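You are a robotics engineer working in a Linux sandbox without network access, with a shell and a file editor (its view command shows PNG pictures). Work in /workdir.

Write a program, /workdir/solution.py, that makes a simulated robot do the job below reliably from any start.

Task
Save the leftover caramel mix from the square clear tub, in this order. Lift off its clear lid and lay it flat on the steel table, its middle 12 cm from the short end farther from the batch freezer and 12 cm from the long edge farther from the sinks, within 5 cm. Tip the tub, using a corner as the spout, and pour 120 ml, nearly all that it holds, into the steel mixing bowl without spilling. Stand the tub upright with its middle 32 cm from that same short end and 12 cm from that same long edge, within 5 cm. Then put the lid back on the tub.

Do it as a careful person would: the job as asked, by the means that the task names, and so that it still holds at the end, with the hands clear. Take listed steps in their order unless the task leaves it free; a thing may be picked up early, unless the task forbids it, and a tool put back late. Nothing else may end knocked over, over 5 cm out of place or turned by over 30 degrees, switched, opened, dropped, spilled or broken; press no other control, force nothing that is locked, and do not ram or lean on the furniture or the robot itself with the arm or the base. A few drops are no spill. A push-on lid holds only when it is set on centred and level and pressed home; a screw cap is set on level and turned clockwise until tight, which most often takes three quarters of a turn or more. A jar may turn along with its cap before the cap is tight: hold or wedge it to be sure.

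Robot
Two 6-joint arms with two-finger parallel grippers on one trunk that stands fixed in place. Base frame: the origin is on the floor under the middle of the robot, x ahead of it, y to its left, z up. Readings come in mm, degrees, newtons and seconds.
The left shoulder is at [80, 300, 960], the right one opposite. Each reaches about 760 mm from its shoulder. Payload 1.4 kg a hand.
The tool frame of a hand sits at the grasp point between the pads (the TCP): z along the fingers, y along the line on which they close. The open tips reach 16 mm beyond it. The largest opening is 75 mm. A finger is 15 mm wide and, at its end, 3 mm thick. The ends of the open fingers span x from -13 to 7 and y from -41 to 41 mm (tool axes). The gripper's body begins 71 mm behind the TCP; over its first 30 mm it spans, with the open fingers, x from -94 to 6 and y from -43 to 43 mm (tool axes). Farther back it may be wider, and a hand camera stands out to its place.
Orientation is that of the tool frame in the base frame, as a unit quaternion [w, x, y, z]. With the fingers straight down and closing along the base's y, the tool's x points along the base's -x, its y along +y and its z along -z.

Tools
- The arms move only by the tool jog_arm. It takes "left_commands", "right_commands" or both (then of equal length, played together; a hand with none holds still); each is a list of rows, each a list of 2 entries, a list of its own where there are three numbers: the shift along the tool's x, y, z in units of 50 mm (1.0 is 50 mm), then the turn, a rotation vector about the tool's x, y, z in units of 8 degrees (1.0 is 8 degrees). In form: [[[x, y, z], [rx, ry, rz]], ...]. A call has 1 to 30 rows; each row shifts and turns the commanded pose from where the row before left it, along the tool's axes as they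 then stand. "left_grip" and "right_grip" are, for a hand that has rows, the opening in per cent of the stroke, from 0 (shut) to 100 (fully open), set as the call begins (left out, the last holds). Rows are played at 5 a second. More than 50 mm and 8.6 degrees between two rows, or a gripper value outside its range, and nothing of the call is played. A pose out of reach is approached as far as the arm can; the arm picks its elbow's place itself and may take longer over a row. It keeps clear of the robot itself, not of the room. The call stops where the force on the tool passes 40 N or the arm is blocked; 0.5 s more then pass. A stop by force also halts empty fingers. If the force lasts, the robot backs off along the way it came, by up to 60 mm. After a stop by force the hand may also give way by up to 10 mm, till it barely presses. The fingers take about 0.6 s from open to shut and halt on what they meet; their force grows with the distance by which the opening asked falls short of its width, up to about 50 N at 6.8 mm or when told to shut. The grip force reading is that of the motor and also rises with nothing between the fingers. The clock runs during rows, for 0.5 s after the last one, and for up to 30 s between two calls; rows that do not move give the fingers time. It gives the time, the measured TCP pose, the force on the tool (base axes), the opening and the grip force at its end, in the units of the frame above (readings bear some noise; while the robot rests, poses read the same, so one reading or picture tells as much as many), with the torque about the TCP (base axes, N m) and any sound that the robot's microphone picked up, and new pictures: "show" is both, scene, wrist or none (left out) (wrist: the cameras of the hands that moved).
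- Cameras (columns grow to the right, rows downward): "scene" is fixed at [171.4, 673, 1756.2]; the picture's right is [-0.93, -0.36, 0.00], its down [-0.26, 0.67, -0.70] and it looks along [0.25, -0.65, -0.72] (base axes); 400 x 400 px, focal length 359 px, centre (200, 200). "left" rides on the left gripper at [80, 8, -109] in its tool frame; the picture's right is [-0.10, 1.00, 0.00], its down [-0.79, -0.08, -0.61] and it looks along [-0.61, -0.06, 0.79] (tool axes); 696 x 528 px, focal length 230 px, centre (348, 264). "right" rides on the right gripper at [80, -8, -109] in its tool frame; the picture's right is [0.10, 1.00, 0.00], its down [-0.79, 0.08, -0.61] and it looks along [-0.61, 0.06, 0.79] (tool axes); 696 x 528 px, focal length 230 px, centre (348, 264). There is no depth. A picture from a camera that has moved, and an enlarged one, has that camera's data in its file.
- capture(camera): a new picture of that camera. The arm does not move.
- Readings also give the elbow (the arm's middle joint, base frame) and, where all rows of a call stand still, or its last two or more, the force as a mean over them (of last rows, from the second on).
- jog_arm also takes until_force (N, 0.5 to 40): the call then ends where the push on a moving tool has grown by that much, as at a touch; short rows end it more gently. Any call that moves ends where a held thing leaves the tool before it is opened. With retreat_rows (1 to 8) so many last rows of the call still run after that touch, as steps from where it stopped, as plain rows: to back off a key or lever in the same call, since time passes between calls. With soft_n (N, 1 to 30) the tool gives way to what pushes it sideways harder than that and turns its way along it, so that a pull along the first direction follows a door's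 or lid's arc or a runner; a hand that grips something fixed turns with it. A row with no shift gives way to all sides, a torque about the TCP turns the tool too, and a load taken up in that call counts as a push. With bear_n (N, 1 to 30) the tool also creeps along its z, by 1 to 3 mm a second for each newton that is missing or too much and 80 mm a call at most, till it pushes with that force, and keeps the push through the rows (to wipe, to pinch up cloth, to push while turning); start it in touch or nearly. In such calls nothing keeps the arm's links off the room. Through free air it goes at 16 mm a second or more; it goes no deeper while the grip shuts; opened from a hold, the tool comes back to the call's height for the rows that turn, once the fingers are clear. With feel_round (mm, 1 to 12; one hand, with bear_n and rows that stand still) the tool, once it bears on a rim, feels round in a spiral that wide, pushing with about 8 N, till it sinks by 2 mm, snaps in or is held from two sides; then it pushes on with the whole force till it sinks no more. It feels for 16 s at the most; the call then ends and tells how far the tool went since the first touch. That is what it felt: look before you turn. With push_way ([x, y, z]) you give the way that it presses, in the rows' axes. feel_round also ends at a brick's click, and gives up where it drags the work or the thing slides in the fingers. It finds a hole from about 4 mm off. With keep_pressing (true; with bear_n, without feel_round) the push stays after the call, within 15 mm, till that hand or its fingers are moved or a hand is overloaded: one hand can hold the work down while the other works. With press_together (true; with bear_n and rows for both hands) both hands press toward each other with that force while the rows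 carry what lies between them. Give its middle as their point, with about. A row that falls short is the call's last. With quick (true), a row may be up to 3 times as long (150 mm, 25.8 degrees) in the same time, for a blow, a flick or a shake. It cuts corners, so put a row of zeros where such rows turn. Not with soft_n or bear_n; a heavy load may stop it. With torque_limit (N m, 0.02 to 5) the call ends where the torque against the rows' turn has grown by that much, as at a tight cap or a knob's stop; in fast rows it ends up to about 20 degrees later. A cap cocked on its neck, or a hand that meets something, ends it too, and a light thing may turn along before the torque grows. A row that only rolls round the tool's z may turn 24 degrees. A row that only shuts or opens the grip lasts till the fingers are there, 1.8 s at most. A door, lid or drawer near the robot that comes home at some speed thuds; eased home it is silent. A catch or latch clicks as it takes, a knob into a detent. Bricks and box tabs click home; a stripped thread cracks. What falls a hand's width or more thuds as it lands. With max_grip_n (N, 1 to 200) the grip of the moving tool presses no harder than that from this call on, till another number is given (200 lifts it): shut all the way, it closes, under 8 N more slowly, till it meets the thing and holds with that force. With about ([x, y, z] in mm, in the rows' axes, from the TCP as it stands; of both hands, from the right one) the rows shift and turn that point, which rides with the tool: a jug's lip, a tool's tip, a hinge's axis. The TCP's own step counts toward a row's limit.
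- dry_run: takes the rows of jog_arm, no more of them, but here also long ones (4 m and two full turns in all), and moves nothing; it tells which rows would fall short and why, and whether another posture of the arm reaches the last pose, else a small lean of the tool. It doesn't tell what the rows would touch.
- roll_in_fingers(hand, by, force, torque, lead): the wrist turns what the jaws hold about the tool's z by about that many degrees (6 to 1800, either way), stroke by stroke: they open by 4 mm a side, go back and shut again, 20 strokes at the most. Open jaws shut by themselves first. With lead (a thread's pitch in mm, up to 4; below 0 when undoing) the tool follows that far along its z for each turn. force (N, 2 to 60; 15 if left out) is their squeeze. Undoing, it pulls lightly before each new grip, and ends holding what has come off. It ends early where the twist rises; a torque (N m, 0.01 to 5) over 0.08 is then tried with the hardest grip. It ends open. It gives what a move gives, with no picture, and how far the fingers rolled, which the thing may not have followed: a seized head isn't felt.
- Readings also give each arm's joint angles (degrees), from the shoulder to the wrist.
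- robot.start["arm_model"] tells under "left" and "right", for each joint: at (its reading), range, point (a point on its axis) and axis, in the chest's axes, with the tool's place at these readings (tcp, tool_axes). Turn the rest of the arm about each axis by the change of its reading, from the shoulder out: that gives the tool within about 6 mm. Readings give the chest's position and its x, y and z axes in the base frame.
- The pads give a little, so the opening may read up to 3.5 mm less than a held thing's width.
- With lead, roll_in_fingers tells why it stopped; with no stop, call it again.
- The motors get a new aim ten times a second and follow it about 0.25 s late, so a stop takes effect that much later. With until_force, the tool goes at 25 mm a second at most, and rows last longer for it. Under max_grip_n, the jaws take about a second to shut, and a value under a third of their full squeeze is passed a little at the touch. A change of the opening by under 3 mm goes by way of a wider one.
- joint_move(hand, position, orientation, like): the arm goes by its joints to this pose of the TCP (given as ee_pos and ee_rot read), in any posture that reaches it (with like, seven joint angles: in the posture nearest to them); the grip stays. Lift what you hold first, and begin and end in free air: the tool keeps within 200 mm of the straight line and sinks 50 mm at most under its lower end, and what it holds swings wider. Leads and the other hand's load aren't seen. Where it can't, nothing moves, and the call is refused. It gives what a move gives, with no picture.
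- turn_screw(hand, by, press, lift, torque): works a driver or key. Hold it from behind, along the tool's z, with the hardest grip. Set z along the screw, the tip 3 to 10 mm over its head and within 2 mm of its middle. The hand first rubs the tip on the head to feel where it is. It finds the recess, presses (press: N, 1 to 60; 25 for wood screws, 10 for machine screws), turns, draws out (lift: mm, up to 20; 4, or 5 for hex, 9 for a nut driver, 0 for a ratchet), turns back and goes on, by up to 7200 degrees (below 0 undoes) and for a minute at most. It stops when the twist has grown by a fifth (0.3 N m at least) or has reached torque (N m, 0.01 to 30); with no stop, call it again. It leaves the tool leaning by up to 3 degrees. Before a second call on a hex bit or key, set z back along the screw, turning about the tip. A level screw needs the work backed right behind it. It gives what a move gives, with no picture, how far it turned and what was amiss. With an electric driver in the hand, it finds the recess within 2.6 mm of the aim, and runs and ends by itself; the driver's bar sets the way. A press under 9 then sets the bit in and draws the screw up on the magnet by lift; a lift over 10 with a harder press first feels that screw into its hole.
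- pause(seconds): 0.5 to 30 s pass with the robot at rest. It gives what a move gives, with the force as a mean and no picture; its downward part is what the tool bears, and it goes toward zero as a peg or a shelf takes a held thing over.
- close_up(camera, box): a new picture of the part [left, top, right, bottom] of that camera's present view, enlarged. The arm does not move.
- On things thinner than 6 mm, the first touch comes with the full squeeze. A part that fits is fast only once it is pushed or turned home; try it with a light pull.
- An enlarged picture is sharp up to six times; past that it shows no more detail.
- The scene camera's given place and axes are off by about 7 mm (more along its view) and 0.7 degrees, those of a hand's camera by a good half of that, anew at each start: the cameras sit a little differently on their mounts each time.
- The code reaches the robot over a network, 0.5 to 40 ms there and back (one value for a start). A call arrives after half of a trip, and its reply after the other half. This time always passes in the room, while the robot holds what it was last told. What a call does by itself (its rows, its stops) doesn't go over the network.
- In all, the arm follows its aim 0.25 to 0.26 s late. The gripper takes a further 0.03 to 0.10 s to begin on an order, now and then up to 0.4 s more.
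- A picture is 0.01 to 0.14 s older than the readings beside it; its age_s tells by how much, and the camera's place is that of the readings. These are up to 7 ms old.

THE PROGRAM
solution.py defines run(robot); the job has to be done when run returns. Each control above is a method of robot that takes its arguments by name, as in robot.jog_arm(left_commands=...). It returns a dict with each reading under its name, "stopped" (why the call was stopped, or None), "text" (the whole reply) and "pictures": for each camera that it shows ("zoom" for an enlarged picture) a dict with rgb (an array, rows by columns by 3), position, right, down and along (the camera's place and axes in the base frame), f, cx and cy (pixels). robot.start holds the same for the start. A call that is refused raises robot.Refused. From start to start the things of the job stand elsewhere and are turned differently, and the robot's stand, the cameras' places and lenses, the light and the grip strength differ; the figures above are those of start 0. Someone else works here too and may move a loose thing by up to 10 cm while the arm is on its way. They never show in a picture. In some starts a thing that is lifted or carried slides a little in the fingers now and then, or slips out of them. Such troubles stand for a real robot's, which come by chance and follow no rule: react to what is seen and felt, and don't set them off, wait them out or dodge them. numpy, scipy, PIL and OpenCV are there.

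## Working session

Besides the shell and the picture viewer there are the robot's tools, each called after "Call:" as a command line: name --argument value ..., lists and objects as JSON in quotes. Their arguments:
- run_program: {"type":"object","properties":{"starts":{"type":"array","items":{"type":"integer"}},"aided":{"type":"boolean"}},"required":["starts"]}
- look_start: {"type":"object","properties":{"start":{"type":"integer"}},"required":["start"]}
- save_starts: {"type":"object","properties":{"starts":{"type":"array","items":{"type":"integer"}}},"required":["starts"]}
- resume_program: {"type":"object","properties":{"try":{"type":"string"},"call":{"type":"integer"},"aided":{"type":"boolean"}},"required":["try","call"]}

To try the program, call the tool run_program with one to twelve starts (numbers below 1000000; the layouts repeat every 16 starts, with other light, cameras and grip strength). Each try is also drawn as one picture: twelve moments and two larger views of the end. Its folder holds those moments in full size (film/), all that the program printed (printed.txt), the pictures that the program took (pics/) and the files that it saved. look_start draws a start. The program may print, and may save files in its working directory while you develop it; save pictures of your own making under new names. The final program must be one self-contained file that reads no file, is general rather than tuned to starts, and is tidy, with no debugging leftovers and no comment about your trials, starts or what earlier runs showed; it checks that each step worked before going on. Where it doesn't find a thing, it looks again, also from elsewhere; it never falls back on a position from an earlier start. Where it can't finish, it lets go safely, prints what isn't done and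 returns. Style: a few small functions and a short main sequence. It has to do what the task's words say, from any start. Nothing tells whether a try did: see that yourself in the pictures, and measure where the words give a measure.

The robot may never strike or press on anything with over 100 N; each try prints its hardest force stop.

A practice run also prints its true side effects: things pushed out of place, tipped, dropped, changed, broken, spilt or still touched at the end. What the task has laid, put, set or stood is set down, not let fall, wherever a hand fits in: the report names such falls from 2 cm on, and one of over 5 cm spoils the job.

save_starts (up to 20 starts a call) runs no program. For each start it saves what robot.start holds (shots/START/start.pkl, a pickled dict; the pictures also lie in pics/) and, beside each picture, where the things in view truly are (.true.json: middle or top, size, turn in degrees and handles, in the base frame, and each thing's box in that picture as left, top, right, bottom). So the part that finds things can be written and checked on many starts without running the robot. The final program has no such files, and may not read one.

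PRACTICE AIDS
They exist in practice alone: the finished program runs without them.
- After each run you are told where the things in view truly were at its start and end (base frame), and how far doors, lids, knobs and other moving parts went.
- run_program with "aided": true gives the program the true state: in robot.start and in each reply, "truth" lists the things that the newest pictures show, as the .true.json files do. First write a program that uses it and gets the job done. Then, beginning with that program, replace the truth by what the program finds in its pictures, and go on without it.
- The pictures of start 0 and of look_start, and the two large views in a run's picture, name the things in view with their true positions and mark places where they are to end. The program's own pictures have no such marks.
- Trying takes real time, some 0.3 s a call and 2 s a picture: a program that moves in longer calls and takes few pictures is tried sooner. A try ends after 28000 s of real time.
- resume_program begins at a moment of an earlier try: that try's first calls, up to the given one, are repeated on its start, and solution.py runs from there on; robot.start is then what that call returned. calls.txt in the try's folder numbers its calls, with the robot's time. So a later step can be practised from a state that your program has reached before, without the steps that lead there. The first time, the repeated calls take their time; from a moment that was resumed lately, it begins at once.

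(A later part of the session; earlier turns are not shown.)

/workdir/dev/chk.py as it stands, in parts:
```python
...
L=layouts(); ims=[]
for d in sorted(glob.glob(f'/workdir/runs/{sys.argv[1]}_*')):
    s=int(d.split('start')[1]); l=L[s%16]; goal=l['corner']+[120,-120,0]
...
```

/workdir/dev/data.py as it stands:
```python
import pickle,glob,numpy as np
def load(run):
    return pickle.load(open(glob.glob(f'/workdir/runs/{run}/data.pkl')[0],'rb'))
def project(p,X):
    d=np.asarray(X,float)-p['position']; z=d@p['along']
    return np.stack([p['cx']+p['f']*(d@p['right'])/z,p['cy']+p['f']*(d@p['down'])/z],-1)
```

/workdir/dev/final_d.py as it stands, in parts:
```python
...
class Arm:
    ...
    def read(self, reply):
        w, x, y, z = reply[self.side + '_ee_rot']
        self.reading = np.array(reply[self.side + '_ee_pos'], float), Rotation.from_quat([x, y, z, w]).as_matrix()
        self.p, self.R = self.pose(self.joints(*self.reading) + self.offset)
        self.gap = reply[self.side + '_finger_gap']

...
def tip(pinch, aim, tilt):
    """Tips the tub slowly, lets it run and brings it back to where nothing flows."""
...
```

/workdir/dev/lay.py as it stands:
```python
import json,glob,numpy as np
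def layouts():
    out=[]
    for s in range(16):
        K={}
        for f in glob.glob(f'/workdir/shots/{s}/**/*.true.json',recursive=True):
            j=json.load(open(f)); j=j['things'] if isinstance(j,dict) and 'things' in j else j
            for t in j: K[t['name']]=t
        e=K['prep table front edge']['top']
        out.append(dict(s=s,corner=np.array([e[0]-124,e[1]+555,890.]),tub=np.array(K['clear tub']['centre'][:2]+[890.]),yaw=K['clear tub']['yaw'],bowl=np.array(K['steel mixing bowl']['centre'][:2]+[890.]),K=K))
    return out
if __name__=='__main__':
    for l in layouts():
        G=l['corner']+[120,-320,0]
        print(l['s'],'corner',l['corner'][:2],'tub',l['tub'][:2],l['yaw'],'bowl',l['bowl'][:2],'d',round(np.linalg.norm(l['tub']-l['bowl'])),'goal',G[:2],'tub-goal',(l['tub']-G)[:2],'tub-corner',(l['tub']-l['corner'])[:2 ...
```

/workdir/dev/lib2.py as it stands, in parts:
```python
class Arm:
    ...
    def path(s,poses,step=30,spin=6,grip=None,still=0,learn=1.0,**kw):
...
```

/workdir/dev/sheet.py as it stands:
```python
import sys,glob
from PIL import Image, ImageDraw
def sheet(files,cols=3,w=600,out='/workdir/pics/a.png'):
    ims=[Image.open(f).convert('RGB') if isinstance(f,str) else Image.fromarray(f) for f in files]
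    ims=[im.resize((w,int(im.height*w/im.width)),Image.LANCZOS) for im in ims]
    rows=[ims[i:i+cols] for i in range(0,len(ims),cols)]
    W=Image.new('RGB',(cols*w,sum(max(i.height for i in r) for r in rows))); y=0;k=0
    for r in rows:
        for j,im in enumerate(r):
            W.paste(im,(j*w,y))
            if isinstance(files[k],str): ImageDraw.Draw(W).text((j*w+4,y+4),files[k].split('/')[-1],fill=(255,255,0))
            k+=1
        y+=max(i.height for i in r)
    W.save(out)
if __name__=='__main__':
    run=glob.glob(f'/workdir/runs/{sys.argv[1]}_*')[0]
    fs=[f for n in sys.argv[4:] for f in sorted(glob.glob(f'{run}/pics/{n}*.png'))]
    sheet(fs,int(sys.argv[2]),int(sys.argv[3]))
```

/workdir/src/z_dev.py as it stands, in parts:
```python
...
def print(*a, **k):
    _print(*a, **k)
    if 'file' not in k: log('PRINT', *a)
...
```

```bash
cd /workdir && cat src/a_head.py src/c_arm.py
```

```text
"""Takes the lid off the clear tub, pours the caramel into the bowl, stands the tub at its place and closes it.

Lengths are in mm and angles in degrees, in the base frame. A pose is a pair (position, rotation matrix);
a thing's position is the middle of its underside, and its x axis runs along its longer side.
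"""
import itertools

import cv2
import numpy as np
from scipy.ndimage import map_coordinates, maximum_filter, median_filter
from scipy.optimize import minimize
from scipy.spatial.transform import Rotation

TABLE = 890.0                               # height of the table top
LID_PLACE = np.array([118, -120, 0])        # from the table's near left corner
TUB_PLACE = np.array([120, -320, 0])
SEAT = np.array([0, 0, 97])                 # the seated lid, from the tub
CARRY = TABLE + 163                         # height of the hand that carries the lid
TABLE_LEAN = 55                             # a hand that leans more has its camera on the table
FULL, REST, MOST_REST = 135, 12, 15         # ml in the tub: at first, after pouring, and at most after pouring
LEFT_AREA, RIGHT_AREA = (520, 20), (520, -280)      # middles of the areas that the hands' cameras search first
UP = np.array([0, 0, 1.0])


class Trouble(Exception):
    """A step did not go as it should."""


# ---------------------------------------------------------------- geometry

def spin(vector):
    return cv2.Rodrigues(np.radians(np.array(vector, float)))[0]


def turn(axis, angle):
    return spin(np.eye(3)['xyz'.index(axis)] * angle)


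def rotvec(R):
    return Rotation.from_matrix(R).as_rotvec(degrees=True)


def heading(R, near=0):
    """The direction of a thing's long side, the way round that lies nearest to the given one."""
    return (np.degrees(np.arctan2(R[1, 0], R[0, 0])) - near + 90) % 180 - 90 + near


def apart(a, b):
    return np.hypot(*(a - b)[:2])


def away(p, other, distance, most=np.inf):
    """The level shift that takes a point at least that far from another."""
    return (p - other) * [1, 1, 0] / apart(p, other) * np.clip(distance - apart(p, other), 0, most)


def between(a, b, step, turn_step):
    """Evenly spaced poses from a to b, without a."""
    w = rotvec(a[1].T @ b[1])
    n = int(np.ceil(max(np.linalg.norm(b[0] - a[0]) / step, np.linalg.norm(w) / turn_step, 1e-6)))
    return [(a[0] + (b[0] - a[0]) * k / n, a[1] @ spin(w * k / n)) for k in range(1, n + 1)]


def hand(azimuth, lean):
    """Fingers leaning forward from straight down, closing across the azimuth."""
    return turn('z', azimuth) @ turn('y', 180 - lean)


# ---------------------------------------------------------------- arms

LOW = np.array([-140, -88, 30, -88, -88, -118.0])       # base, shoulder, elbow, wrist pitch, yaw, roll
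HIGH = np.array([140, 118, 175, 88, 88, 118.0])
LINKS = np.array([264, 252.3, 74])
ELBOW_ZERO = 13.75
WRIST = np.array([-43.7, 0, -166.3])                    # from the TCP, in tool axes
GRIPPER = np.array([*itertools.product((6, -20, -45, -70), (-43, 43), (-71, -101)), (90, -20, -109), (90, 20, -109)])
PARK = [-10, -26, 80, 82, 0, 0]                         # of the left arm; the right one mirrors it
LOOKOUTS = [[-15, -40, 115, 65, 0, 0], [5, -30, 90, 80, 0, 0], [-35, -15, 75, 78, 0, 0]]


class Arm:
    """One arm with its camera. It learns how far its wrist is from the readings and its joints from their aims."""

    def __init__(self, robot, side):
        self.robot, self.side, self.sign = robot, side, 1 if side == 'left' else -1
        self.shoulder = np.array([60, 300 * self.sign, 960.0])
        self.offset = np.zeros(6)
        self.picked, self.doubted = None, np.zeros(3)
        self.read(robot.start)
        self.command = self.reading
        self.settle()
        self.eye = View(robot.start['pictures'][side]).carry(self.reading, (np.zeros(3), np.eye(3)))

    def pose(self, q):
        slopes = np.radians(np.cumsum(q[1:4]) - [0, ELBOW_ZERO, 0])
        R = turn('z', q[0]) @ turn('y', sum(q[1:4])) @ turn('x', q[4]) @ turn('z', q[5])
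        wrist = turn('z', q[0]) @ [20 + LINKS @ np.sin(slopes), 0, LINKS @ np.cos(slopes)]
        return self.shoulder + wrist - R @ WRIST, R

    def joints(self, p, R):
        """The joint angles for a pose; beyond the arm's length the elbow reads straight."""
        w = p + R @ WRIST - self.shoulder
        base = np.degrees(np.arctan2(w[1], w[0]))
        M = turn('z', -base) @ R
        slope = np.arctan2(M[0, 2], M[2, 2]) % (2 * np.pi)
        (a, b, c), r, h = LINKS, np.hypot(w[0], w[1]) - 20, w[2]
        r, h = r - c * np.sin(slope), h - c * np.cos(slope)
        bend = np.arccos(np.clip((r * r + h * h - a * a - b * b) / (2 * a * b), -1, 1))
        shoulder = np.degrees(np.arctan2(r, h) - np.arctan2(b * np.sin(bend), a + b * np.cos(bend)))
        elbow = np.degrees(bend) + ELBOW_ZERO
        yaw, roll = np.degrees([-np.arcsin(np.clip(M[1, 2], -1, 1)), np.arctan2(M[1, 0], M[1, 1])])
        return np.array([base, shoulder, elbow, np.degrees(slope) - shoulder - elbow, yaw, roll])

    def room(self, *poses):
        """How far the joints stay from their limits at these poses."""
        q = np.array([self.joints(*pose) for pose in poses]) - self.offset
        return min((q - LOW).min(), (HIGH - q).min())

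    def read(self, reply):
        w, x, y, z = reply[self.side + '_ee_rot']
        self.reading = np.array(reply[self.side + '_ee_pos'], float), Rotation.from_quat([x, y, z, w]).as_matrix()
        self.p, self.R = self.pose(self.joints(*self.reading) + self.offset)
        self.gap = reply[self.side + '_finger_gap']

    def settle(self):
        """Takes where the hand has come to rest as its aim."""
        self.aim = self.p, self.R
        self.lag = self.joints(*self.command) - self.joints(*self.aim)

    def follow(self, poses, step=30, turn_step=6, learn=1.0, slack=np.inf, opening=None, rest=0):
        """Moves in straight lines through the poses; gives False if the hand is held up by more than the slack.

        Pass learn=0 where the hand touches something.
        """
        way = [self.aim]
        for goal in poses:
            way += between(way[-1], goal, step, turn_step)
        if poses and self.room(*way[1:]) < min(-2, self.room(way[0]) - 0.5):
            raise Trouble(f'the {self.side} hand cannot reach {way[-1][0].round()}')
        rows, command = [], self.command
        for aim in way[1:]:
            q = np.clip(self.joints(*aim) + self.lag, LOW + [0, 1, -8, 1, 1, 1], HIGH - 1)
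            for p, R in between(command, self.pose(q), 48, 8):
                rows.append([(command[1].T @ (p - command[0]) / 50).tolist(), (rotvec(command[1].T @ R) / 8).tolist()])
                command = p, R
        rows += [[[0, 0, 0], [0, 0, 0]]] * rest
        grip = {} if opening is None else {self.side + '_grip': opening / 0.75}
        for i in range(0, len(rows), 30):
            reply = self.robot.jog_arm(**{self.side + '_commands': rows[i:i + 30]}, **grip)
            self.read(reply)
            if reply['stopped'] or poses and 'out of reach' in reply['text']:
                self.command = self.reading
                self.settle()
                raise Trouble(f"the {self.side} arm stopped: {reply['stopped'] or 'out of reach'}")
        self.aim, self.command = way[-1], command
        if self.picked and opening is None and self.gap < 6:
            self.settle()
            raise Trouble(f'the {self.side} hand lost what it held')
        if self.p[2] - self.aim[0][2] > slack:
            return False
        self.lag += learn * (self.joints(*command) - self.joints(self.p, self.R) - self.lag)
        return True

    def move(self, p, R=None, **how):
        return self.follow([(p, self.aim[1] if R is None else R)], **how)

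    def shift(self, by, **how):
        self.move(self.aim[0] + by, **how)

    def swing(self, p, R, **how):
        """Goes to a pose by turning the joints evenly."""
        a, b = self.joints(*self.aim), self.joints(p, R)
        self.follow([self.pose(a + (b - a) * k / 4) for k in range(1, 5)], **how)

    def posture(self, q):
        self.swing(*self.pose(np.multiply(q, [self.sign, 1, 1, 1, 1, 1]) + self.offset))

    def raised(self, pose, by):
        """The pose lifted, and drawn in as far as the arm's reach asks; never to the right, where the bowl is."""
        inward = np.maximum(self.shoulder - pose[0], [-np.inf, 0, 0]) * [1, 1, 0]
        options = [(pose[0] + UP * by + inward / np.linalg.norm(inward) * back, pose[1]) for back in range(0, 200, 10)]
        return next((high for high in options if self.room(high) > 3), None) or max(options, key=self.room)

    def lower(self, p, R):
        """Comes down on a pose, and a little beyond if need be; tells whether the hand came to rest on something."""
        self.move(*self.raised((p, R), 64), step=20, learn=0.8)
        height, free = 48, self.move(*self.raised((p, R), 48), step=8, learn=0.7, slack=16)
        while height > -20:
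            step, before = 12 if free and height > 12 else 4, self.p[2]
            height -= step
            goal = self.raised((p, R), height) if height > 12 else (p + UP * height, R)
            free = self.move(*goal, step=6, learn=0.7 * (free and height >= 12), slack=5 + max(height, 0) / 5)
            if not free and step == 4 and before - self.p[2] < 1:
                return True
        return False

    def grip(self, opening):
        self.follow([], opening=opening, rest=4, learn=0)

    def grasp(self, least, most):
        self.grip(0)
        if not least < self.gap < most:
            raise Trouble(f'the {self.side} hand missed its hold')
        self.picked = self.p, self.aim[1]

    def let_go(self):
        """Opens the fingers and draws the hand out along them, then up clear of the things."""
        self.picked = None
        self.grip(66)
        self.settle()
        across = self.R[:, 1]
        out = self.p + 65 * (UP - across * across[2]), self.R
        self.move(*self.raised(out, 0), step=9, learn=0.5)
        self.move(*self.raised(out, max(TABLE + 180 - out[0][2], 0)))

    def withdraw(self):
        """Puts back what the hand still holds, lets go and parks."""
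        if self.picked and self.gap > 6:
            self.move(*self.raised(self.picked, 155))
            self.lower(*self.picked)
        if self.picked or self.p[2] < TABLE + 170:
            self.let_go()
        self.posture(PARK)

    def view(self, points=None):
        """A picture from the hand's camera, enlarged around the points if there are any."""
        if points is None:
            picture = self.robot.capture(camera=self.side)['pictures'][self.side]
        else:
            u = self.eye.project((points - self.p) @ self.R).ravel()
            size = np.array(self.eye.rgb.shape[1::-1])
            low, high = np.clip([[u.real.min(), u.imag.min()], [u.real.max(), u.imag.max()]], 0, size)
            half = size / 2 * np.clip(((high - low) / size).max(), 0.2, 1)
            middle = np.clip((low + high) / 2, half, size - half)
            box = np.r_[middle - half, middle + half].round().astype(int).tolist()
            picture = self.robot.close_up(camera=self.side, box=box)['pictures']['zoom']
        return View(picture).carry(self.reading, (self.p, self.R))

    def look_around(self, aside):
        """Takes wide pictures, and finds the wrist's offsets at which the room's lines in them come out square."""
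        shots = []
        for q in LOOKOUTS:
            self.posture(np.add(q, [aside, 0, 0, -aside / 2, 0, 0]))
            view = self.view()
            shots.append((view, self.p, self.R, self.joints(self.p, self.R), *view.lines()))

        def squareness(changes, tolerance):
            total = 0
            for _, _, R, q, normals, length in shots:
                wrists = Rotation.from_euler('YXZ', np.atleast_2d(changes) + [sum(q[1:4]), *q[4:]], degrees=True)
                askew = np.abs(turn('z', q[0]) @ wrists.as_matrix() @ (normals @ R).T).min(1)
                total += (length.clip(0, 150) / (1 + askew ** 2 / (tolerance ** 2 + (0.35 / length) ** 2))).sum(1)
            return total

        grid = np.array(list(itertools.product(np.arange(-10.5, 11, 1.5), repeat=3)))
        change = grid[squareness(grid, 0.018).argmax()]
        for size in (0.5, 0.15):
            change = change + (grid * size / 7)[squareness(change + grid * size / 7, 0.007).argmax()]
        change = np.r_[0, 0, 0, change]
        self.offset = self.offset + change
        self.p, self.R = self.pose(self.joints(*self.reading) + self.offset)
        self.settle()
        return [view.carry((p, R), self.pose(q + change)) for view, p, R, q, _, _ in shots]
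```

View /workdir/pics/a.png

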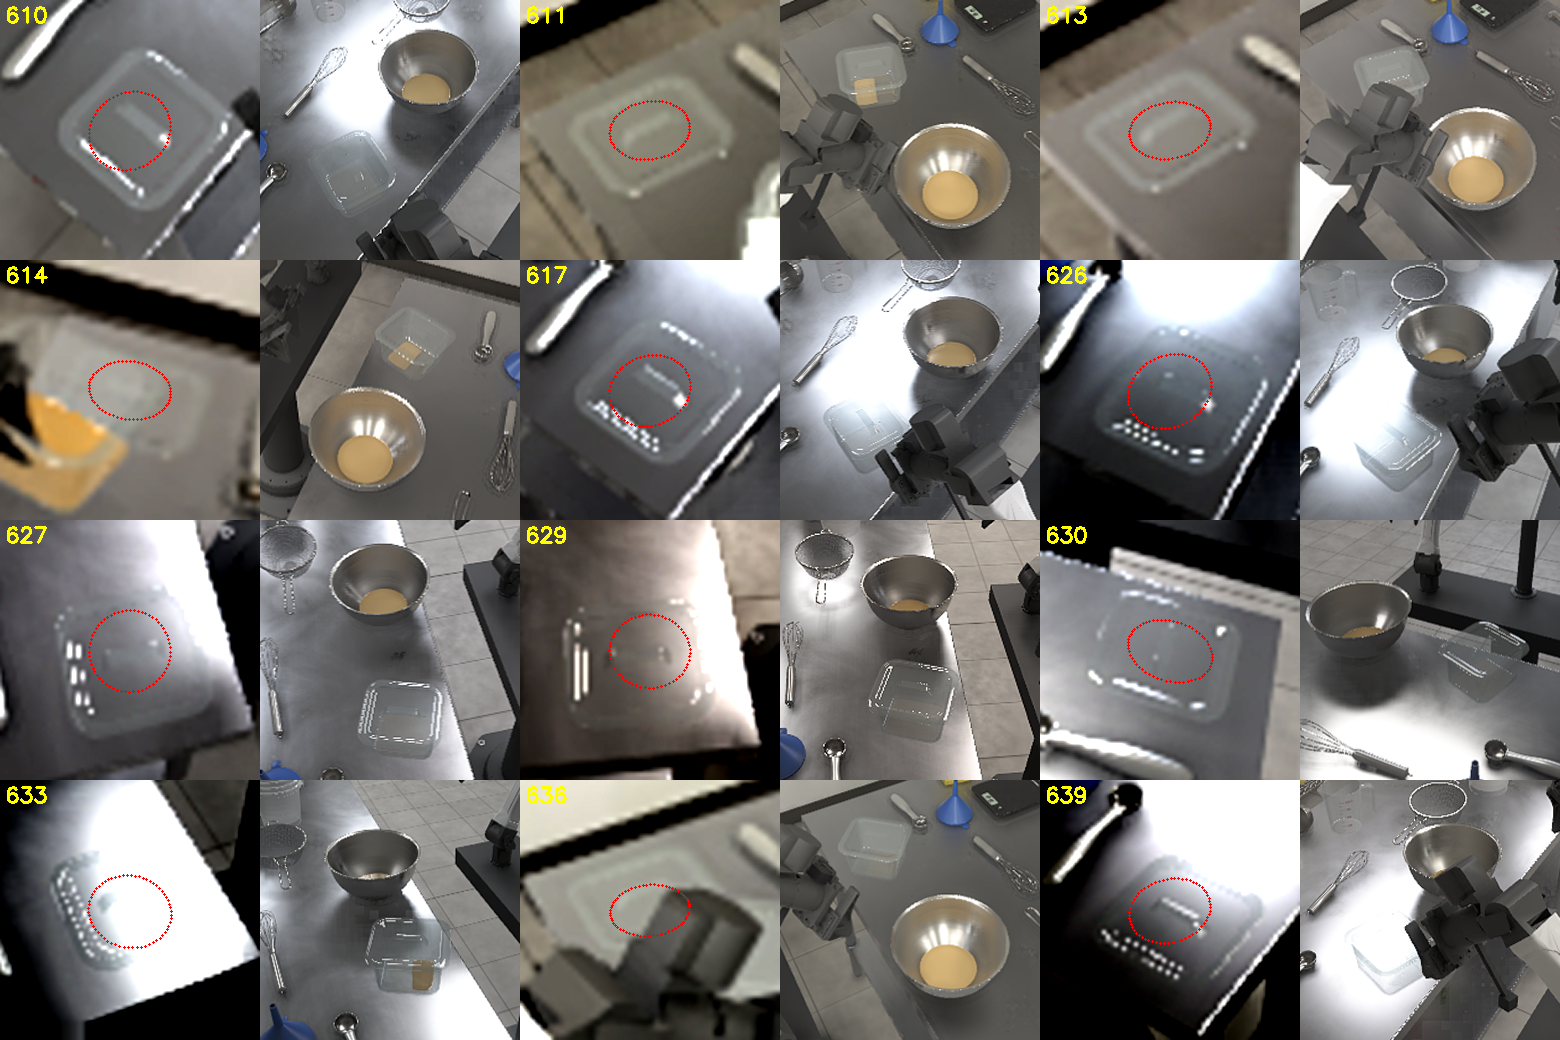

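```bash
cd /workdir/dev && cat off.py | head -40; ls ../runs/036_start636/pics | head -80; grep -n "capture\|pause" ../runs/036_start636/calls.txt
```

```text
import sys,time,glob,pickle
for f in ('a_head','b_see','c_arm','d_steps'): exec(open(f'/workdir/src/{f}.py').read())
from data import load
from lay import layouts
np.set_printoptions(precision=1,suppress=True,linewidth=190)
class Fake(Arm):
    def __init__(s,side):
        s.side=side; s.sign=1 if side=='left' else -1; s.shoulder=np.array([60,300*s.sign,960.]); s.offset=np.zeros(6)
        class E: position=np.array([80,8*s.sign,-109.])
        s.eye=E
def V(d):
    v=View(d['pic']); v.position,v.axes=d['position'],d['axes']; return v
def part(v,m,p,R):
    f=blur(edge_field(v.layers,1.2),0.7*v.f/np.linalg.norm(p-v.position)); return v.match(m,p,R,f)
def enh(rgb,gain=6):
    g=rgb.astype(np.float32); return np.clip(128+gain*(cv2.GaussianBlur(g,(0,0),0.8)-cv2.GaussianBlur(g,(0,0),7)),0,255).astype(np.uint8)
def dots(img,v,m,p,R,c=(255,0,0)):
    for u in v.project(p+m.mean(1)@R.T): cv2.circle(img,(int(round(u.real)),int(round(u.imag))),1,c,-1)
    return img
from sheet import sheet
000_left.json
000_left.png
000_right.json
000_right.png
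000_scene.json
000_scene.png
005_right.json
005_right.png
007_right.json
007_right.png
010_right.json
010_right.png
013_left.json
013_left.png
016_left.json
016_left.png
018_left.json
018_left.png
021_zoom.json
021_zoom.png
023_zoom.json
023_zoom.png
025_zoom.json
025_zoom.png
058_zoom.json
058_zoom.png
060_zoom.json
060_zoom.png
063_zoom.json
063_zoom.png
065_zoom.json
065_zoom.png
067_zoom.json
067_zoom.png
068_zoom.json
068_zoom.png
073_zoom.json
073_zoom.png
088_zoom.json
088_zoom.png
090_zoom.json
090_zoom.png
093_zoom.json
093_zoom.png
095_zoom.json
095_zoom.png
096_zoom.json
096_zoom.png
099_zoom.json
099_zoom.png
106_zoom.json
106_zoom.png
115_zoom.json
115_zoom.png
126_right.json
126_right.png
146_zoom.json
146_zoom.png
149_zoom.json
149_zoom.png
151_zoom.json
151_zoom.png
153_zoom.json
153_zoom.png
155_zoom.json
155_zoom.png
180_zoom.json
180_zoom.png
188_zoom.json
188_zoom.png
189_zoom.json
189_zoom.png
4:4 6.8 s capture
6:6 8.2 s capture
8:8 10.4 s capture
11:11 15.1 s capture
13:13 16.5 s capture
15:15 18.6 s capture
100:100 138.5 s pause
103:103 144.2 s pause
104:104 144.2 s capture
```

```bash
cd /workdir && cat src/b_see.py; cat src/z_dev.py
```

```text
# ---------------------------------------------------------------- seeing

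def polyline(points, step=5.0):
    """A line cut into equal pieces, as an array of [start, end] pairs."""
    points = np.array(points, float)
    run = np.r_[0, np.cumsum(np.linalg.norm(np.diff(points, axis=0), axis=1))]
    at = np.linspace(0, run[-1], int(run[-1] / step) + 1)
    cut = np.stack([np.interp(at, run, c) for c in points.T], 1)
    return np.stack([cut[:-1], cut[1:]], 1)


def outline(a, b, r, z):
    """A level rectangle with half sides a and b and corner radius r."""
    t = np.radians(np.arange(1, 362, 2))
    return polyline(np.c_[np.sign(np.cos(t)) * (a - r) + r * np.cos(t),
                          np.sign(np.sin(t)) * (b - r) + r * np.sin(t), z + 0 * t])


HANDLE = polyline([[-30, -9.3, 17], [30, -9.3, 17], [30, 9.3, 17], [-30, 9.3, 17], [-30, -9.3, 17]], 2.5)
HANDLE_FROM_BEHIND = np.concatenate([polyline([[-41, y, 5], [-30, y, 17], [30, y, 17]], 3) for y in (-9.2, 9.2)] +
                                    [polyline([[x, -9.2, z], [x, 9.2, z]], 1) for x, z in ((-41, 5), (31, 17))])
LID = np.concatenate([outline(88, 81, 35, 4), outline(71, 64, 19, 4), HANDLE])
RIM = np.concatenate([outline(88, 81, 35, 99), outline(73.5, 66.5, 20, 99)])
CARAMEL = outline(66, 59, 21, 14)
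FULL_TUB = np.concatenate([RIM, CARAMEL])
CLOSED_TUB = np.concatenate([LID + SEAT, CARAMEL])
BODY = np.concatenate([outline(62, 55, 18, 2), outline(67, 60, 20, 10), outline(72.5, 65.5, 20, 80)])[:, 0]
BOWL = outline(129, 129, 129, 123)


def edge_field(layers, sigma):
    """Each pixel's edge direction as a doubled angle; faint edges count nearly as much as strong ones."""
    smooth = cv2.GaussianBlur(layers, (0, 0), sigma)
    along = cv2.Sobel(smooth, -1, 0, 1) - 1j * cv2.Sobel(smooth, -1, 1, 0)
    power = (np.abs(along) ** 2).sum(2)
    if np.isnan(power).all():
        return np.zeros(power.shape, np.complex64)
    noise = np.nanpercentile(power, 30) + 0.01
    return (np.nan_to_num((along ** 2).sum(2)) / (np.nan_to_num(power) + 12 * noise)).astype(np.complex64)


def blur(field, sigma):
    return cv2.GaussianBlur(field.real, (0, 0), sigma) + 1j * cv2.GaussianBlur(field.imag, (0, 0), sigma)


class View:
    """A picture and its camera. Pixels are complex numbers: column + row * 1j."""

    def __init__(self, picture):
        self.rgb = picture['rgb']
        self.position = np.array(picture['position'], float)
        self.axes = np.array([picture[k] for k in ('right', 'down', 'along')], float).T
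        self.f, self.centre = picture['f'], complex(picture['cx'] - 0.5, picture['cy'] - 0.5)
        self.fields = None
        self.layers = self.rgb.astype(np.float32) @ np.float32([[0.33, 0.15], [0.34, 0], [0.33, -0.15]])

    def carry(self, old, new):
        """Moves the camera as it would ride from the old pose to the new."""
        R = new[1] @ old[1].T
        self.position, self.axes = new[0] + R @ (self.position - old[0]), R @ self.axes
        return self

    def project(self, points):
        d = (points - self.position) @ self.axes
        return self.centre + self.f * (d[..., 0] + 1j * d[..., 1]) / np.maximum(d[..., 2], 1)

    def lines(self):
        """The straight lines in the picture: the normals of their planes of sight, and their lengths."""
        grey = cv2.cvtColor(self.rgb, cv2.COLOR_RGB2GRAY)
        ends = cv2.createLineSegmentDetector(cv2.LSD_REFINE_STD, 0.8, 0.6, 1.0).detect(grey)[0].reshape(-1, 2, 2)
        column, row = ends.mean(1).T
        gripper = (row > 225) & (abs(column - 348) < 215) & (map_coordinates(grey, [row, column], order=0) < 70)
        length = np.linalg.norm(ends[:, 0] - ends[:, 1], axis=1)
        u = (ends @ [1, 1j] - self.centre) / self.f
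        rays = np.stack([u.real, u.imag, np.ones(u.shape)], -1) @ self.axes.T
        normals = np.cross(rays[:, 0], rays[:, 1])
        keep = (length > 18) & ~gripper
        return (normals / np.linalg.norm(normals, axis=1, keepdims=True))[keep], length[keep]

    def edges_on_plane(self, xs, ys, z):
        """The edge field of the picture laid onto a level plane; rows run along y."""
        u = self.project(np.stack([*np.meshgrid(xs, ys), np.full((len(ys), len(xs)), z)], -1))
        pixels = self.f * (xs[1] - xs[0]) / np.linalg.norm([xs.mean(), ys.mean(), z] - self.position)
        smooth = cv2.GaussianBlur(self.layers, (0, 0), max(0.3, pixels / 2))
        flat = cv2.remap(smooth, np.float32(u.real), np.float32(u.imag), cv2.INTER_CUBIC, borderValue=(np.nan,) * 2)
        return edge_field(flat, 1.0)

    def search(self, model, near, reach):
        """The likeliest upright poses of a model within reach of a point."""
        n, pad, yaws = int(reach / 2), 70, np.arange(0, 180, 4)
        grid = np.arange(-2 * (n + pad), 2 * (n + pad) + 1.0)
        middles, ways = model.mean(1), (model[:, 1] - model[:, 0]) @ [1, 1j, 0]
        fields = {z: blur(self.edges_on_plane(near[0] + grid, near[1] + grid, near[2] + z), 2.0)[::2, ::2]
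                  for z in set(middles[:, 2])}
        votes = np.zeros((len(yaws), 2 * n + 1, 2 * n + 1), np.float32)
        for vote, twist in zip(votes, np.exp(1j * np.radians(yaws))):
            for at, way, z in zip(middles @ [1, 1j, 0] * twist / 2, ways * twist, middles[:, 2]):
                i, j = pad + round(at.imag), pad + round(at.real)
                vote += (fields[z][i:i + 2 * n + 1, j:j + 2 * n + 1] * np.complex64(way.conjugate() / way)).real
        peaks = np.argwhere(votes == maximum_filter(votes, (5, 5, 5), mode='wrap'))
        best = peaks[np.argsort(-votes[tuple(peaks.T)])[:6]]
        return [(near + [2 * (j - n), 2 * (i - n), 0], turn('z', yaws[k])) for k, i, j in best]

    def focus(self, p):
        """Prepares a coarse and a fine edge field for things at a point's distance."""
        sharp = edge_field(self.layers, 1.2)
        self.fields = [blur(sharp, mm * self.f / np.linalg.norm(p - self.position)) for mm in (2.0, 0.7)]

    def match(self, model, p, R, fine=True):
        """How well the picture's edges run along the model's, up to 1."""
        u = self.project(p + model @ R.T)
        at, way = u.mean(-1), u[..., 1] - u[..., 0]
        return (map_coordinates(self.fields[fine], [at.imag, at.real], order=1) * way.conj() / way).real.mean(-1)

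    def fit(self, model, guesses):
        """Refines the guessed poses in all six freedoms; gives the best as (match, position, rotation)."""
        self.focus(guesses[0][0])
        pivot, found = model.mean((0, 1)), []
        for p, R in guesses:
            def shifted(x):
                turned = spin(x[3:] / 2) @ R
                return p + x[:3] + (R - turned) @ pivot, turned

            def cost(x, fine):
                return np.sum((x[2:5] / [12, 5, 5]) ** 2) - 100 * self.match(model, *shifted(x), fine)

            x = np.zeros(6)
            for fine in (False, True):
                x = minimize(cost, x, (fine,), 'L-BFGS-B', options=dict(eps=0.05, maxiter=30, ftol=1e-4)).x
            found.append((self.match(model, *shifted(x)), *shifted(x)))
        return max(found, key=lambda f: f[0])

    def shift_of(self, model, p, R, reach):
        """The level shift of a pose at which a model matches best; a near match is favoured."""
        shifts = np.mgrid[-reach:reach:141j, -reach:reach:141j, 0:1].reshape(3, -1).T
        self.focus(p)
        matches = self.match(model, (p + shifts)[:, None, None], R)
        return shifts[np.argmax(matches * (100 - np.linalg.norm(shifts, axis=1).clip(0, 15)))]

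    def tub_shift(self, p, R, reach):
        """Where the tub stands, from a pose; judged by its outline below the rim, which no lid hides."""
        u = self.project(p + BODY @ R.T)
        hull = BODY[cv2.convexHull(np.float32(np.c_[u.real, u.imag]), returnPoints=False).ravel()]
        line = polyline(np.r_[hull, hull[:1]])
        return self.shift_of(line[line[..., 2].max(1) < 75], p, R, reach)

    def caramel_area(self, point):
        """The area in square mm of the caramel-coloured patch at a point."""
        rgb = cv2.GaussianBlur(self.rgb, (0, 0), 1).astype(float)
        warmth = (rgb[..., 0] - rgb[..., 2]) / (rgb.sum(2) + 30)
        patches = cv2.connectedComponents(np.uint8(warmth > np.median(warmth) + 0.055), connectivity=4)[1]
        mm = np.linalg.norm(point - self.position) / self.f
        rows, columns = np.indices(patches.shape)
        near = patches[(np.abs(columns + 1j * rows - self.project(point)) * mm < 25) & (patches > 0)]
        return (patches == np.bincount(near).argmax()).sum() * mm ** 2 if len(near) else 0


def upright(model, p, R):
    """A fitted pose with its slight tilt taken out, about the model's top."""
    top = UP * model[..., 2].max()
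    return p + R @ top - top, turn('z', heading(R))


def table_corner(views, tub):
    """The table's near left corner: going outward from the tub, the first long lines that two views share."""
    def first_line(at, supports):
        sharp = [maximum_filter(s - np.maximum(median_filter(s, 41), 0), 9) for s in supports]
        shared = np.flatnonzero(np.sort(sharp, 0)[-2] > 0.35)
        if not len(shared):
            raise Trouble("the table's edges were not found")
        around = slice(shared[0], shared[0] + 12)
        return at[around][np.sum(supports, 0)[around].argmax()]

    xs, ys = tub[0] - np.arange(30, 450, 2.0), tub[1] + np.arange(-100, 330, 2.0)
    x = first_line(xs, [-v.edges_on_plane(xs[::-1], ys, tub[2]).real.mean(0)[::-1] for v in views])
    xs, ys = x + np.arange(20, 400, 2.0), tub[1] + np.arange(150, 750, 2.0)
    y = first_line(ys, [v.edges_on_plane(xs, ys, tub[2]).real.mean(1) for v in views])
    return np.array([x, y, tub[2]])




# ================= development diagnostics (not part of the final program)
import pickle, traceback, sys
np.set_printoptions(precision=1, suppress=True, linewidth=200)
KNOWN, DATA, CLOCK, TARGET = {}, [], [0, 0], [None]
PEEK = PROBE = False
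def log(*a):
    with open('log.txt', 'a') as f: print(f'[{CLOCK[1]:3d} {CLOCK[0]:5.1f}]', *a, file=f)
_print = print
def print(*a, **k):
    _print(*a, **k)
    if 'file' not in k: log('PRINT', *a)
def state():
    return ' | '.join(f"{n[:5]} {[int(c) for c in KNOWN[n]['centre']]} y{KNOWN[n]['yaw']:.0f} t{KNOWN[n]['tilt']}" for n in ('pan lid', 'clear tub', 'steel mixing bowl') if n in KNOWN)
class Spy:
    def __init__(s, robot):
        s.robot, s.start, s.Refused = robot, robot.start, robot.Refused; s.take(robot.start)
    def take(s, r):
        for t in r.get('truth') or []: KNOWN[t['name']] = t
        CLOCK[0] = r.get('time_s', CLOCK[0])
    def __getattr__(s, n):
        def call(**k):
            r = getattr(s.robot, n)(**k); s.take(r); CLOCK[1] += 1
            t = r['text'].lower()
            if r.get('stopped') or 'sound' in t or 'heard' in t or 'reach' in t:
                log('REPLY', ' / '.join(l for l in r['text'].split('\n') if not l.startswith(('left_', 'right_', 'chest', 'time_s')))[:500])
            return r
        return call
def model_name(m):
    return next((k for k, v in globals().items() if v is m), '?')
def callers():
    return [f.name for f in traceback.extract_stack()[:-2] if f.name not in ('move', 'shift', 'follow', 'swing', 'posture', 'grip', '<genexpr>', '<listcomp>')]
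_fit, _follow, _init, _run, _left, _off, _put = View.fit, Arm.follow, View.__init__, run, caramel_left, View.tub_shift, put_lid
def init(s, picture):
    _init(s, picture); s.raw = picture
def keep(v, **k):
    DATA.append(dict(pic=v.raw, position=v.position, axes=v.axes, truth=dict(KNOWN), call=CLOCK[1], **k))
def fit(s, model, guesses, *a, **k):
    r = _fit(s, model, guesses, *a, **k); name = model_name(model); who = '.'.join(callers()[-2:])
    t = KNOWN.get({'LID': 'pan lid', 'BOWL': 'steel mixing bowl'}.get(name, 'clear tub')); p, R = upright(model, *r[1:3]); e = ''
    if t: e = f"err {p - (np.array(t['centre']) - [0, 0, t['size'][2] / 2])} yaw {heading(R, t['yaw']) - t['yaw']:.1f}"
    log(f'FIT {len(DATA)} {who} {name} {r[0]:.2f}', f'hd {s.match(HANDLE, *r[1:]):.2f}' if name == 'LID' else '', f'{p} h{heading(R):.0f}', e)
    keep(s, who=who, name=name, guesses=guesses, result=r)
    return r
def off(s, p, R, reach):
    r = _off(s, p, R, reach); log(f'OFFSET {len(DATA)} {reach} {r[:2]}', state()); keep(s, who='offset', name='', result=(r, p, R)); return r
_lid_offset = lid_offset
def lid_offset(*a):
    r = _lid_offset(*a); log(f'SEATED {r:.1f}', state()); return r
def follow(s, poses, **k):
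    try: r = _follow(s, poses, **k)
    finally: log('  ', s.side[0], *callers()[-2:], s.aim[0], 'err', s.p - s.aim[0], 'rot', rotvec(s.R @ s.aim[1].T), 'gap', s.gap, 'room', round(s.room(s.aim)))
    who = callers()
    if KNOWN and PEEK and (k.get('opening') is not None and not poses or who[-1] == 'seat_lid'):
        s.robot.capture(camera='scene'); log('TRUE', who[-1], state(), 'tcp', s.p)
    return r
def caramel_left(pinch):
    r = _left(pinch); arm = pinch.arm
    log(f'POOL {r:.1f}', state(), {k: v for k, v in KNOWN.get('clear tub', {}).items() if k not in ('name', 'centre', 'size', 'yaw', 'tilt', 'box')})
    return r
ERR = None
def put_lid(arm, goal, *a):
    log('PUT', goal[0], round(heading(goal[1])), a)
    if ERR and on_tub(goal[0]):
        e = ERR.pop(0); log('ERR', e); goal = goal[0] + [*e[:2], 0], turn('z', e[2]) @ goal[1]
    _put(arm, goal, *a)
View.fit, Arm.follow, View.__init__, View.tub_shift = fit, follow, init, off
def run(robot):
    try: _run(Spy(robot))
    except BaseException: print(traceback.format_exc()[-700:])
    pickle.dump(DATA, open('data.pkl', 'wb'))
SAMPLE = None
_withdraw = Job.withdraw
def sample(job):
    if not SAMPLE or traceback.extract_stack()[-2].name != 'run': return _withdraw(job)
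    rng = np.random.default_rng(int(job.corner[0] * 100))
    seat = job.lid
    for k in range(SAMPLE):
        try:
            jiggle = k % 3 == 2
            r, a = (rng.uniform(9, 18), rng.uniform(0, 6.28)) if jiggle else (rng.uniform(4, 14), rng.uniform(0, 6.28))
            e, yaw = np.array([r * np.cos(a), r * np.sin(a), 0]), rng.uniform(-7, 7) if jiggle else rng.uniform(-3, 3)
            log('SAMPLE', k, e, round(yaw, 1), 'jiggle' if jiggle else '')
            goal = seat[0] + e, turn('z', yaw) @ seat[1]
            job.move_lid(goal); job.lid = seat
            if jiggle: seat_lid(job.left)
            job.left.let_go(); job.find_lid(); lid_offset(job.left, job.tub)
            if jiggle and KNOWN['pan lid']['centre'][2] < 997: seat = job.lid
        except Trouble as t:
            log('PRINT sample trouble', t); _withdraw(job); job.find_lid()
    _withdraw(job)
Job.withdraw = sample
WEDGE = None
_pour = Job.pour
def wedge_shots(job, label):
    pinch, arm = job.pinch, job.right
    arm.robot.pause(seconds=5)
    T = arm.R @ pinch.R.T; o = arm.p - T @ pinch.p
    for a, pts in ((job.left, o - job.shift + np.concatenate([RIM, CARAMEL]) * [1.4, 1.4, 1] @ T.T), (arm, None), (arm, o + CARAMEL * 1.3 @ T.T)):
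        v = a.view(pts)
        keep(v, who='wedge', name=a.side, label=label, pose=(o - job.shift * (a is job.left), T @ turn('z', 90 * pinch.quarter)))
    log('WEDGE', label, state())
def pour(job):
    if not WEDGE: return _pour(job)
    pinch = job.pinch; aim = pinch.aim_pour(job.bowl)
    job.left.swing(*viewpoint(job.left, aim[0] + [0, 90, 260], 330, 0))
    for t in WEDGE:
        if t > 50:
            tip(pinch, aim, t); wedge_shots(job, (t, 45))
            job.right.move(*pinch.pouring(*aim, 25), step=15, turn_step=3); wedge_shots(job, (t, 25))
            job.right.move(*pinch.pouring(*aim, 45), step=15, turn_step=3)
        else:
            job.right.move(*pinch.pouring(*aim, t), step=15, turn_step=3); job.right.move(*pinch.pouring(*aim, t)); wedge_shots(job, (0, t))
    raise SystemExit
Job.pour = pour
_sliding = sliding_pinch
def sliding_pinch(arm, tub, by, angle, bowl):
    c = _sliding(arm, tub, by, angle, bowl)
    if traceback.extract_stack()[-2].name == 'slide': log('SLIDE', arm.side, by, angle, c and (c.p, c.quarter))
    return c
SLIDES = None
_empty = Job.empty_tub
def empty_tub(job):
    """pour"""
    if not SLIDES: return _empty(job)
    global sliding_pinch
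    for side, sign, angle in SLIDES:
        job.find_tub(); job.left.posture(PARK)
        job.bowl = find(job.right, 'bowl', BOWL, job.bowl)[0]
        tub = find(job.right, 'tub', job.tub_model, np.r_[job.tub[0][:2], job.bowl[2]])
        job.shift = tub[0] - job.tub[0]; job.right.posture(PARK)
        def sliding_pinch(arm, tub, by, angle, bowl):
            if arm.side != side: return None
            room, c = max(((min(c.room(c.frame(tub), bowl), c.room(slid(c.frame(tub), by, angle), bowl)), c) for c in pinches(arm, sign * arm.sign, Pinch.SLIDING)), key=lambda c: c[0])
            log('SLIDE', arm.side, sign, by, angle, c.p, c.quarter, round(room), state())
            return c if room > 3 else None
        try: job.slide(np.array([-10, 10, 0]), angle)
        except Trouble as t: log('PRINT', t); job.withdraw()
    job.withdraw(); raise SystemExit
Job.empty_tub = empty_tub
```

```bash
cd /workdir/dev && cat > chk2.py <<'EOF'
"""The wrist pictures of the pool left in the tub after each tip."""
exec(open('off.py').read())
import json,os,re
from PIL import Image
ims=[]
for d in sorted(glob.glob(f'/workdir/runs/{sys.argv[1]}_*')):
    s=int(d.split('start')[1])
    fs=[f for f in sorted(glob.glob(d+'/pics/*_right.png')) if int(os.path.basename(f)[:3])>30]
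    for k,f in enumerate(fs):
        a=np.array(Image.open(f).convert('RGB'))[40:400,170:530].copy()
        a=cv2.resize(a,(260,260),interpolation=cv2.INTER_AREA)
        cv2.putText(a,f'{s} tip {k+1}',(5,22),0,0.7,(255,255,0),2); ims.append(a)
sheet(ims,6,260)
EOF
python3 chk2.py 036; cp ../pics/a.png ../pics/pools036.png
python3 - <<'EOF'
import glob,numpy as np,cv2
from PIL import Image
rows=[]
for s in (633,636,639):
    fs=sorted(glob.glob(f'/workdir/runs/036_start{s}/film/*.png'))
    row=[]
    for f in (fs[4],fs[5],fs[8],fs[9]):
        a=np.array(Image.open(f).convert('RGB')); h,w=a.shape[:2]; a=cv2.resize(a[:,(w-h)//2:(w+h)//2],(400,400),interpolation=cv2.INTER_AREA)
        cv2.putText(a,f'{s} '+f.split('_')[-1][:-4],(5,22),0,0.7,(255,255,0),2); row.append(a)
    rows.append(np.hstack(row))
Image.fromarray(np.vstack(rows)).save('/workdir/pics/b.png')
EOF
```

```text
(no output)
```

View /workdir/pics/pools036.png

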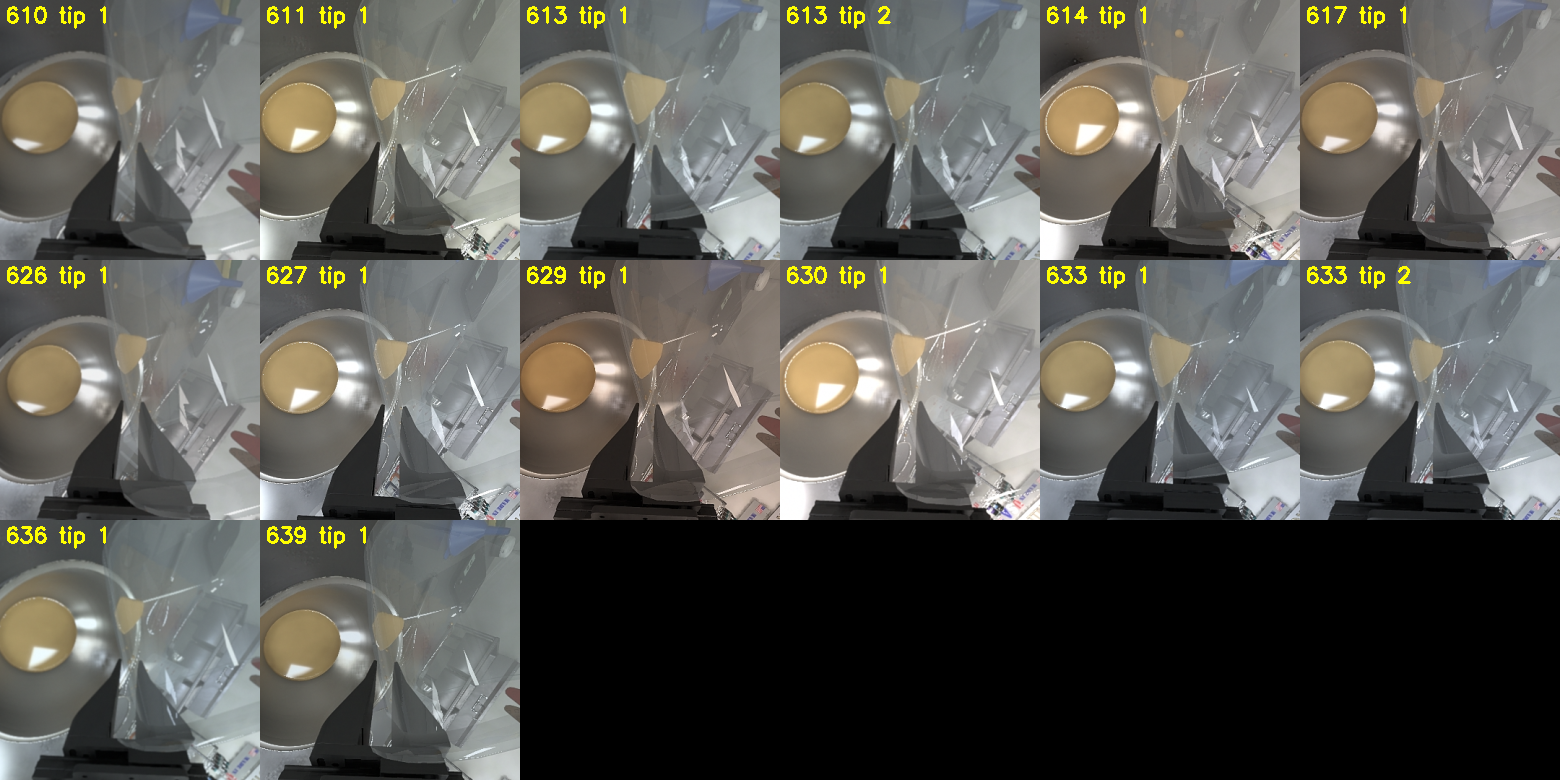

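View /workdir/pics/b.png

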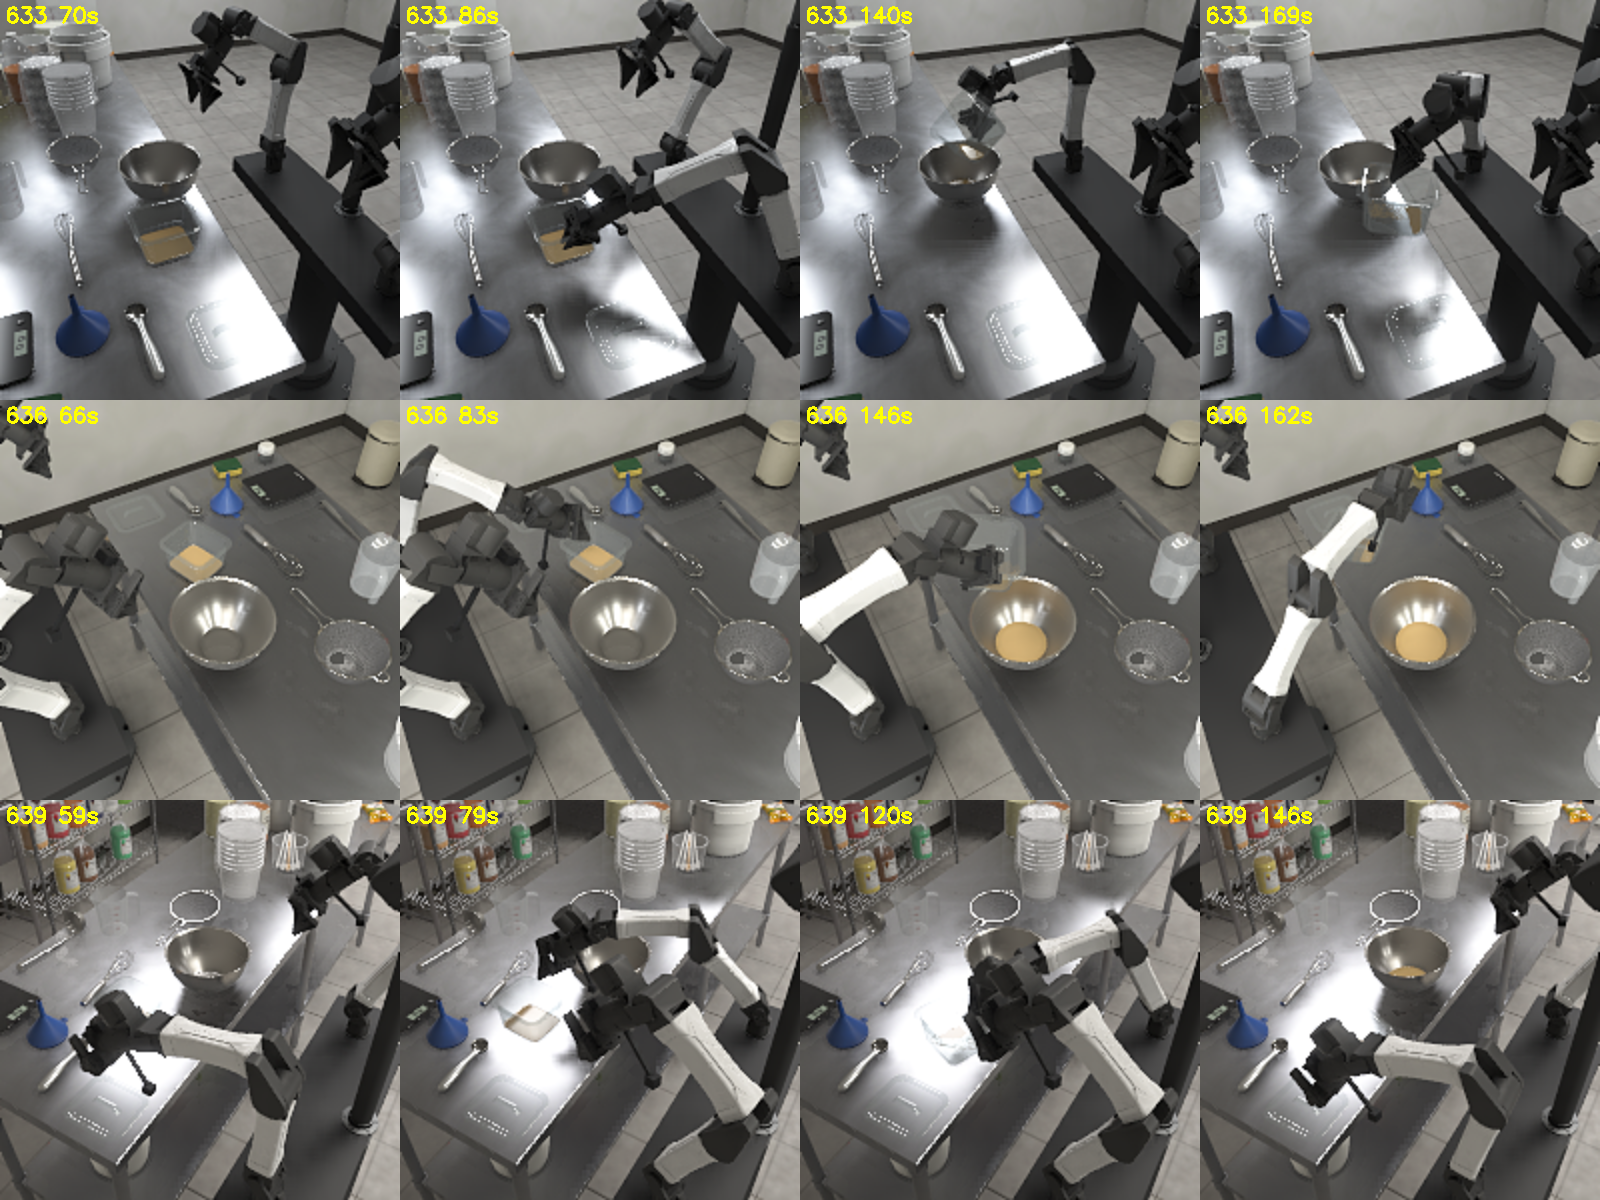

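```bash
cd /workdir && python3 - <<'EOF'
import glob,numpy as np,cv2,os
from PIL import Image
f=[f for f in sorted(glob.glob('runs/036_start614/pics/*_right.png'))][-1]
a=np.array(Image.open(f).convert('RGB'))[20:220,230:430]
g=np.array(Image.open('runs/036_start614/film/11_245s.png').convert('RGB')); h,w=g.shape[:2]; print(g.shape)
g=g[:,(w-h)//2:(w+h)//2]; g=g[int(h*.25):int(h*.65),int(h*.38):int(h*.78)]
Image.fromarray(np.hstack([cv2.resize(a,(700,700),interpolation=cv2.INTER_CUBIC),cv2.resize(g,(700,700),interpolation=cv2.INTER_CUBIC)])).save('pics/c.png')
EOF
awk '{print $2,$4}' runs/036_start630/calls.txt | grep -v jog | tr '\n' ';'
```

```text
(400, 640, 3)
6.9 capture;8.4 capture;10.6 capture;15.4 capture;16.9 capture;19.1 capture;23.2 close_up;25.4 close_up;27.7 close_up;58.1 close_up;60.7 close_up;64.1 close_up;65.9 close_up;68.4 close_up;69.0 close_up;74.1 close_up;91.7 close_up;95.0 close_up;96.8 close_up;99.4 close_up;100.0 close_up;102.8 close_up;110.0 close_up;121.1 close_up;134.3 pause;140.3 pause;140.3 capture;161.1 close_up;163.8 close_up;166.6 close_up;168.5 close_up;171.1 close_up;194.7 close_up;208.0 close_up;208.6 close_up;210.6 close_up;212.6 close_up;241.6 close_up;244.3 close_up;246.0 close_up;248.5 close_up;272.0 close_up;285.7 close_up;286.2 close_up;
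```

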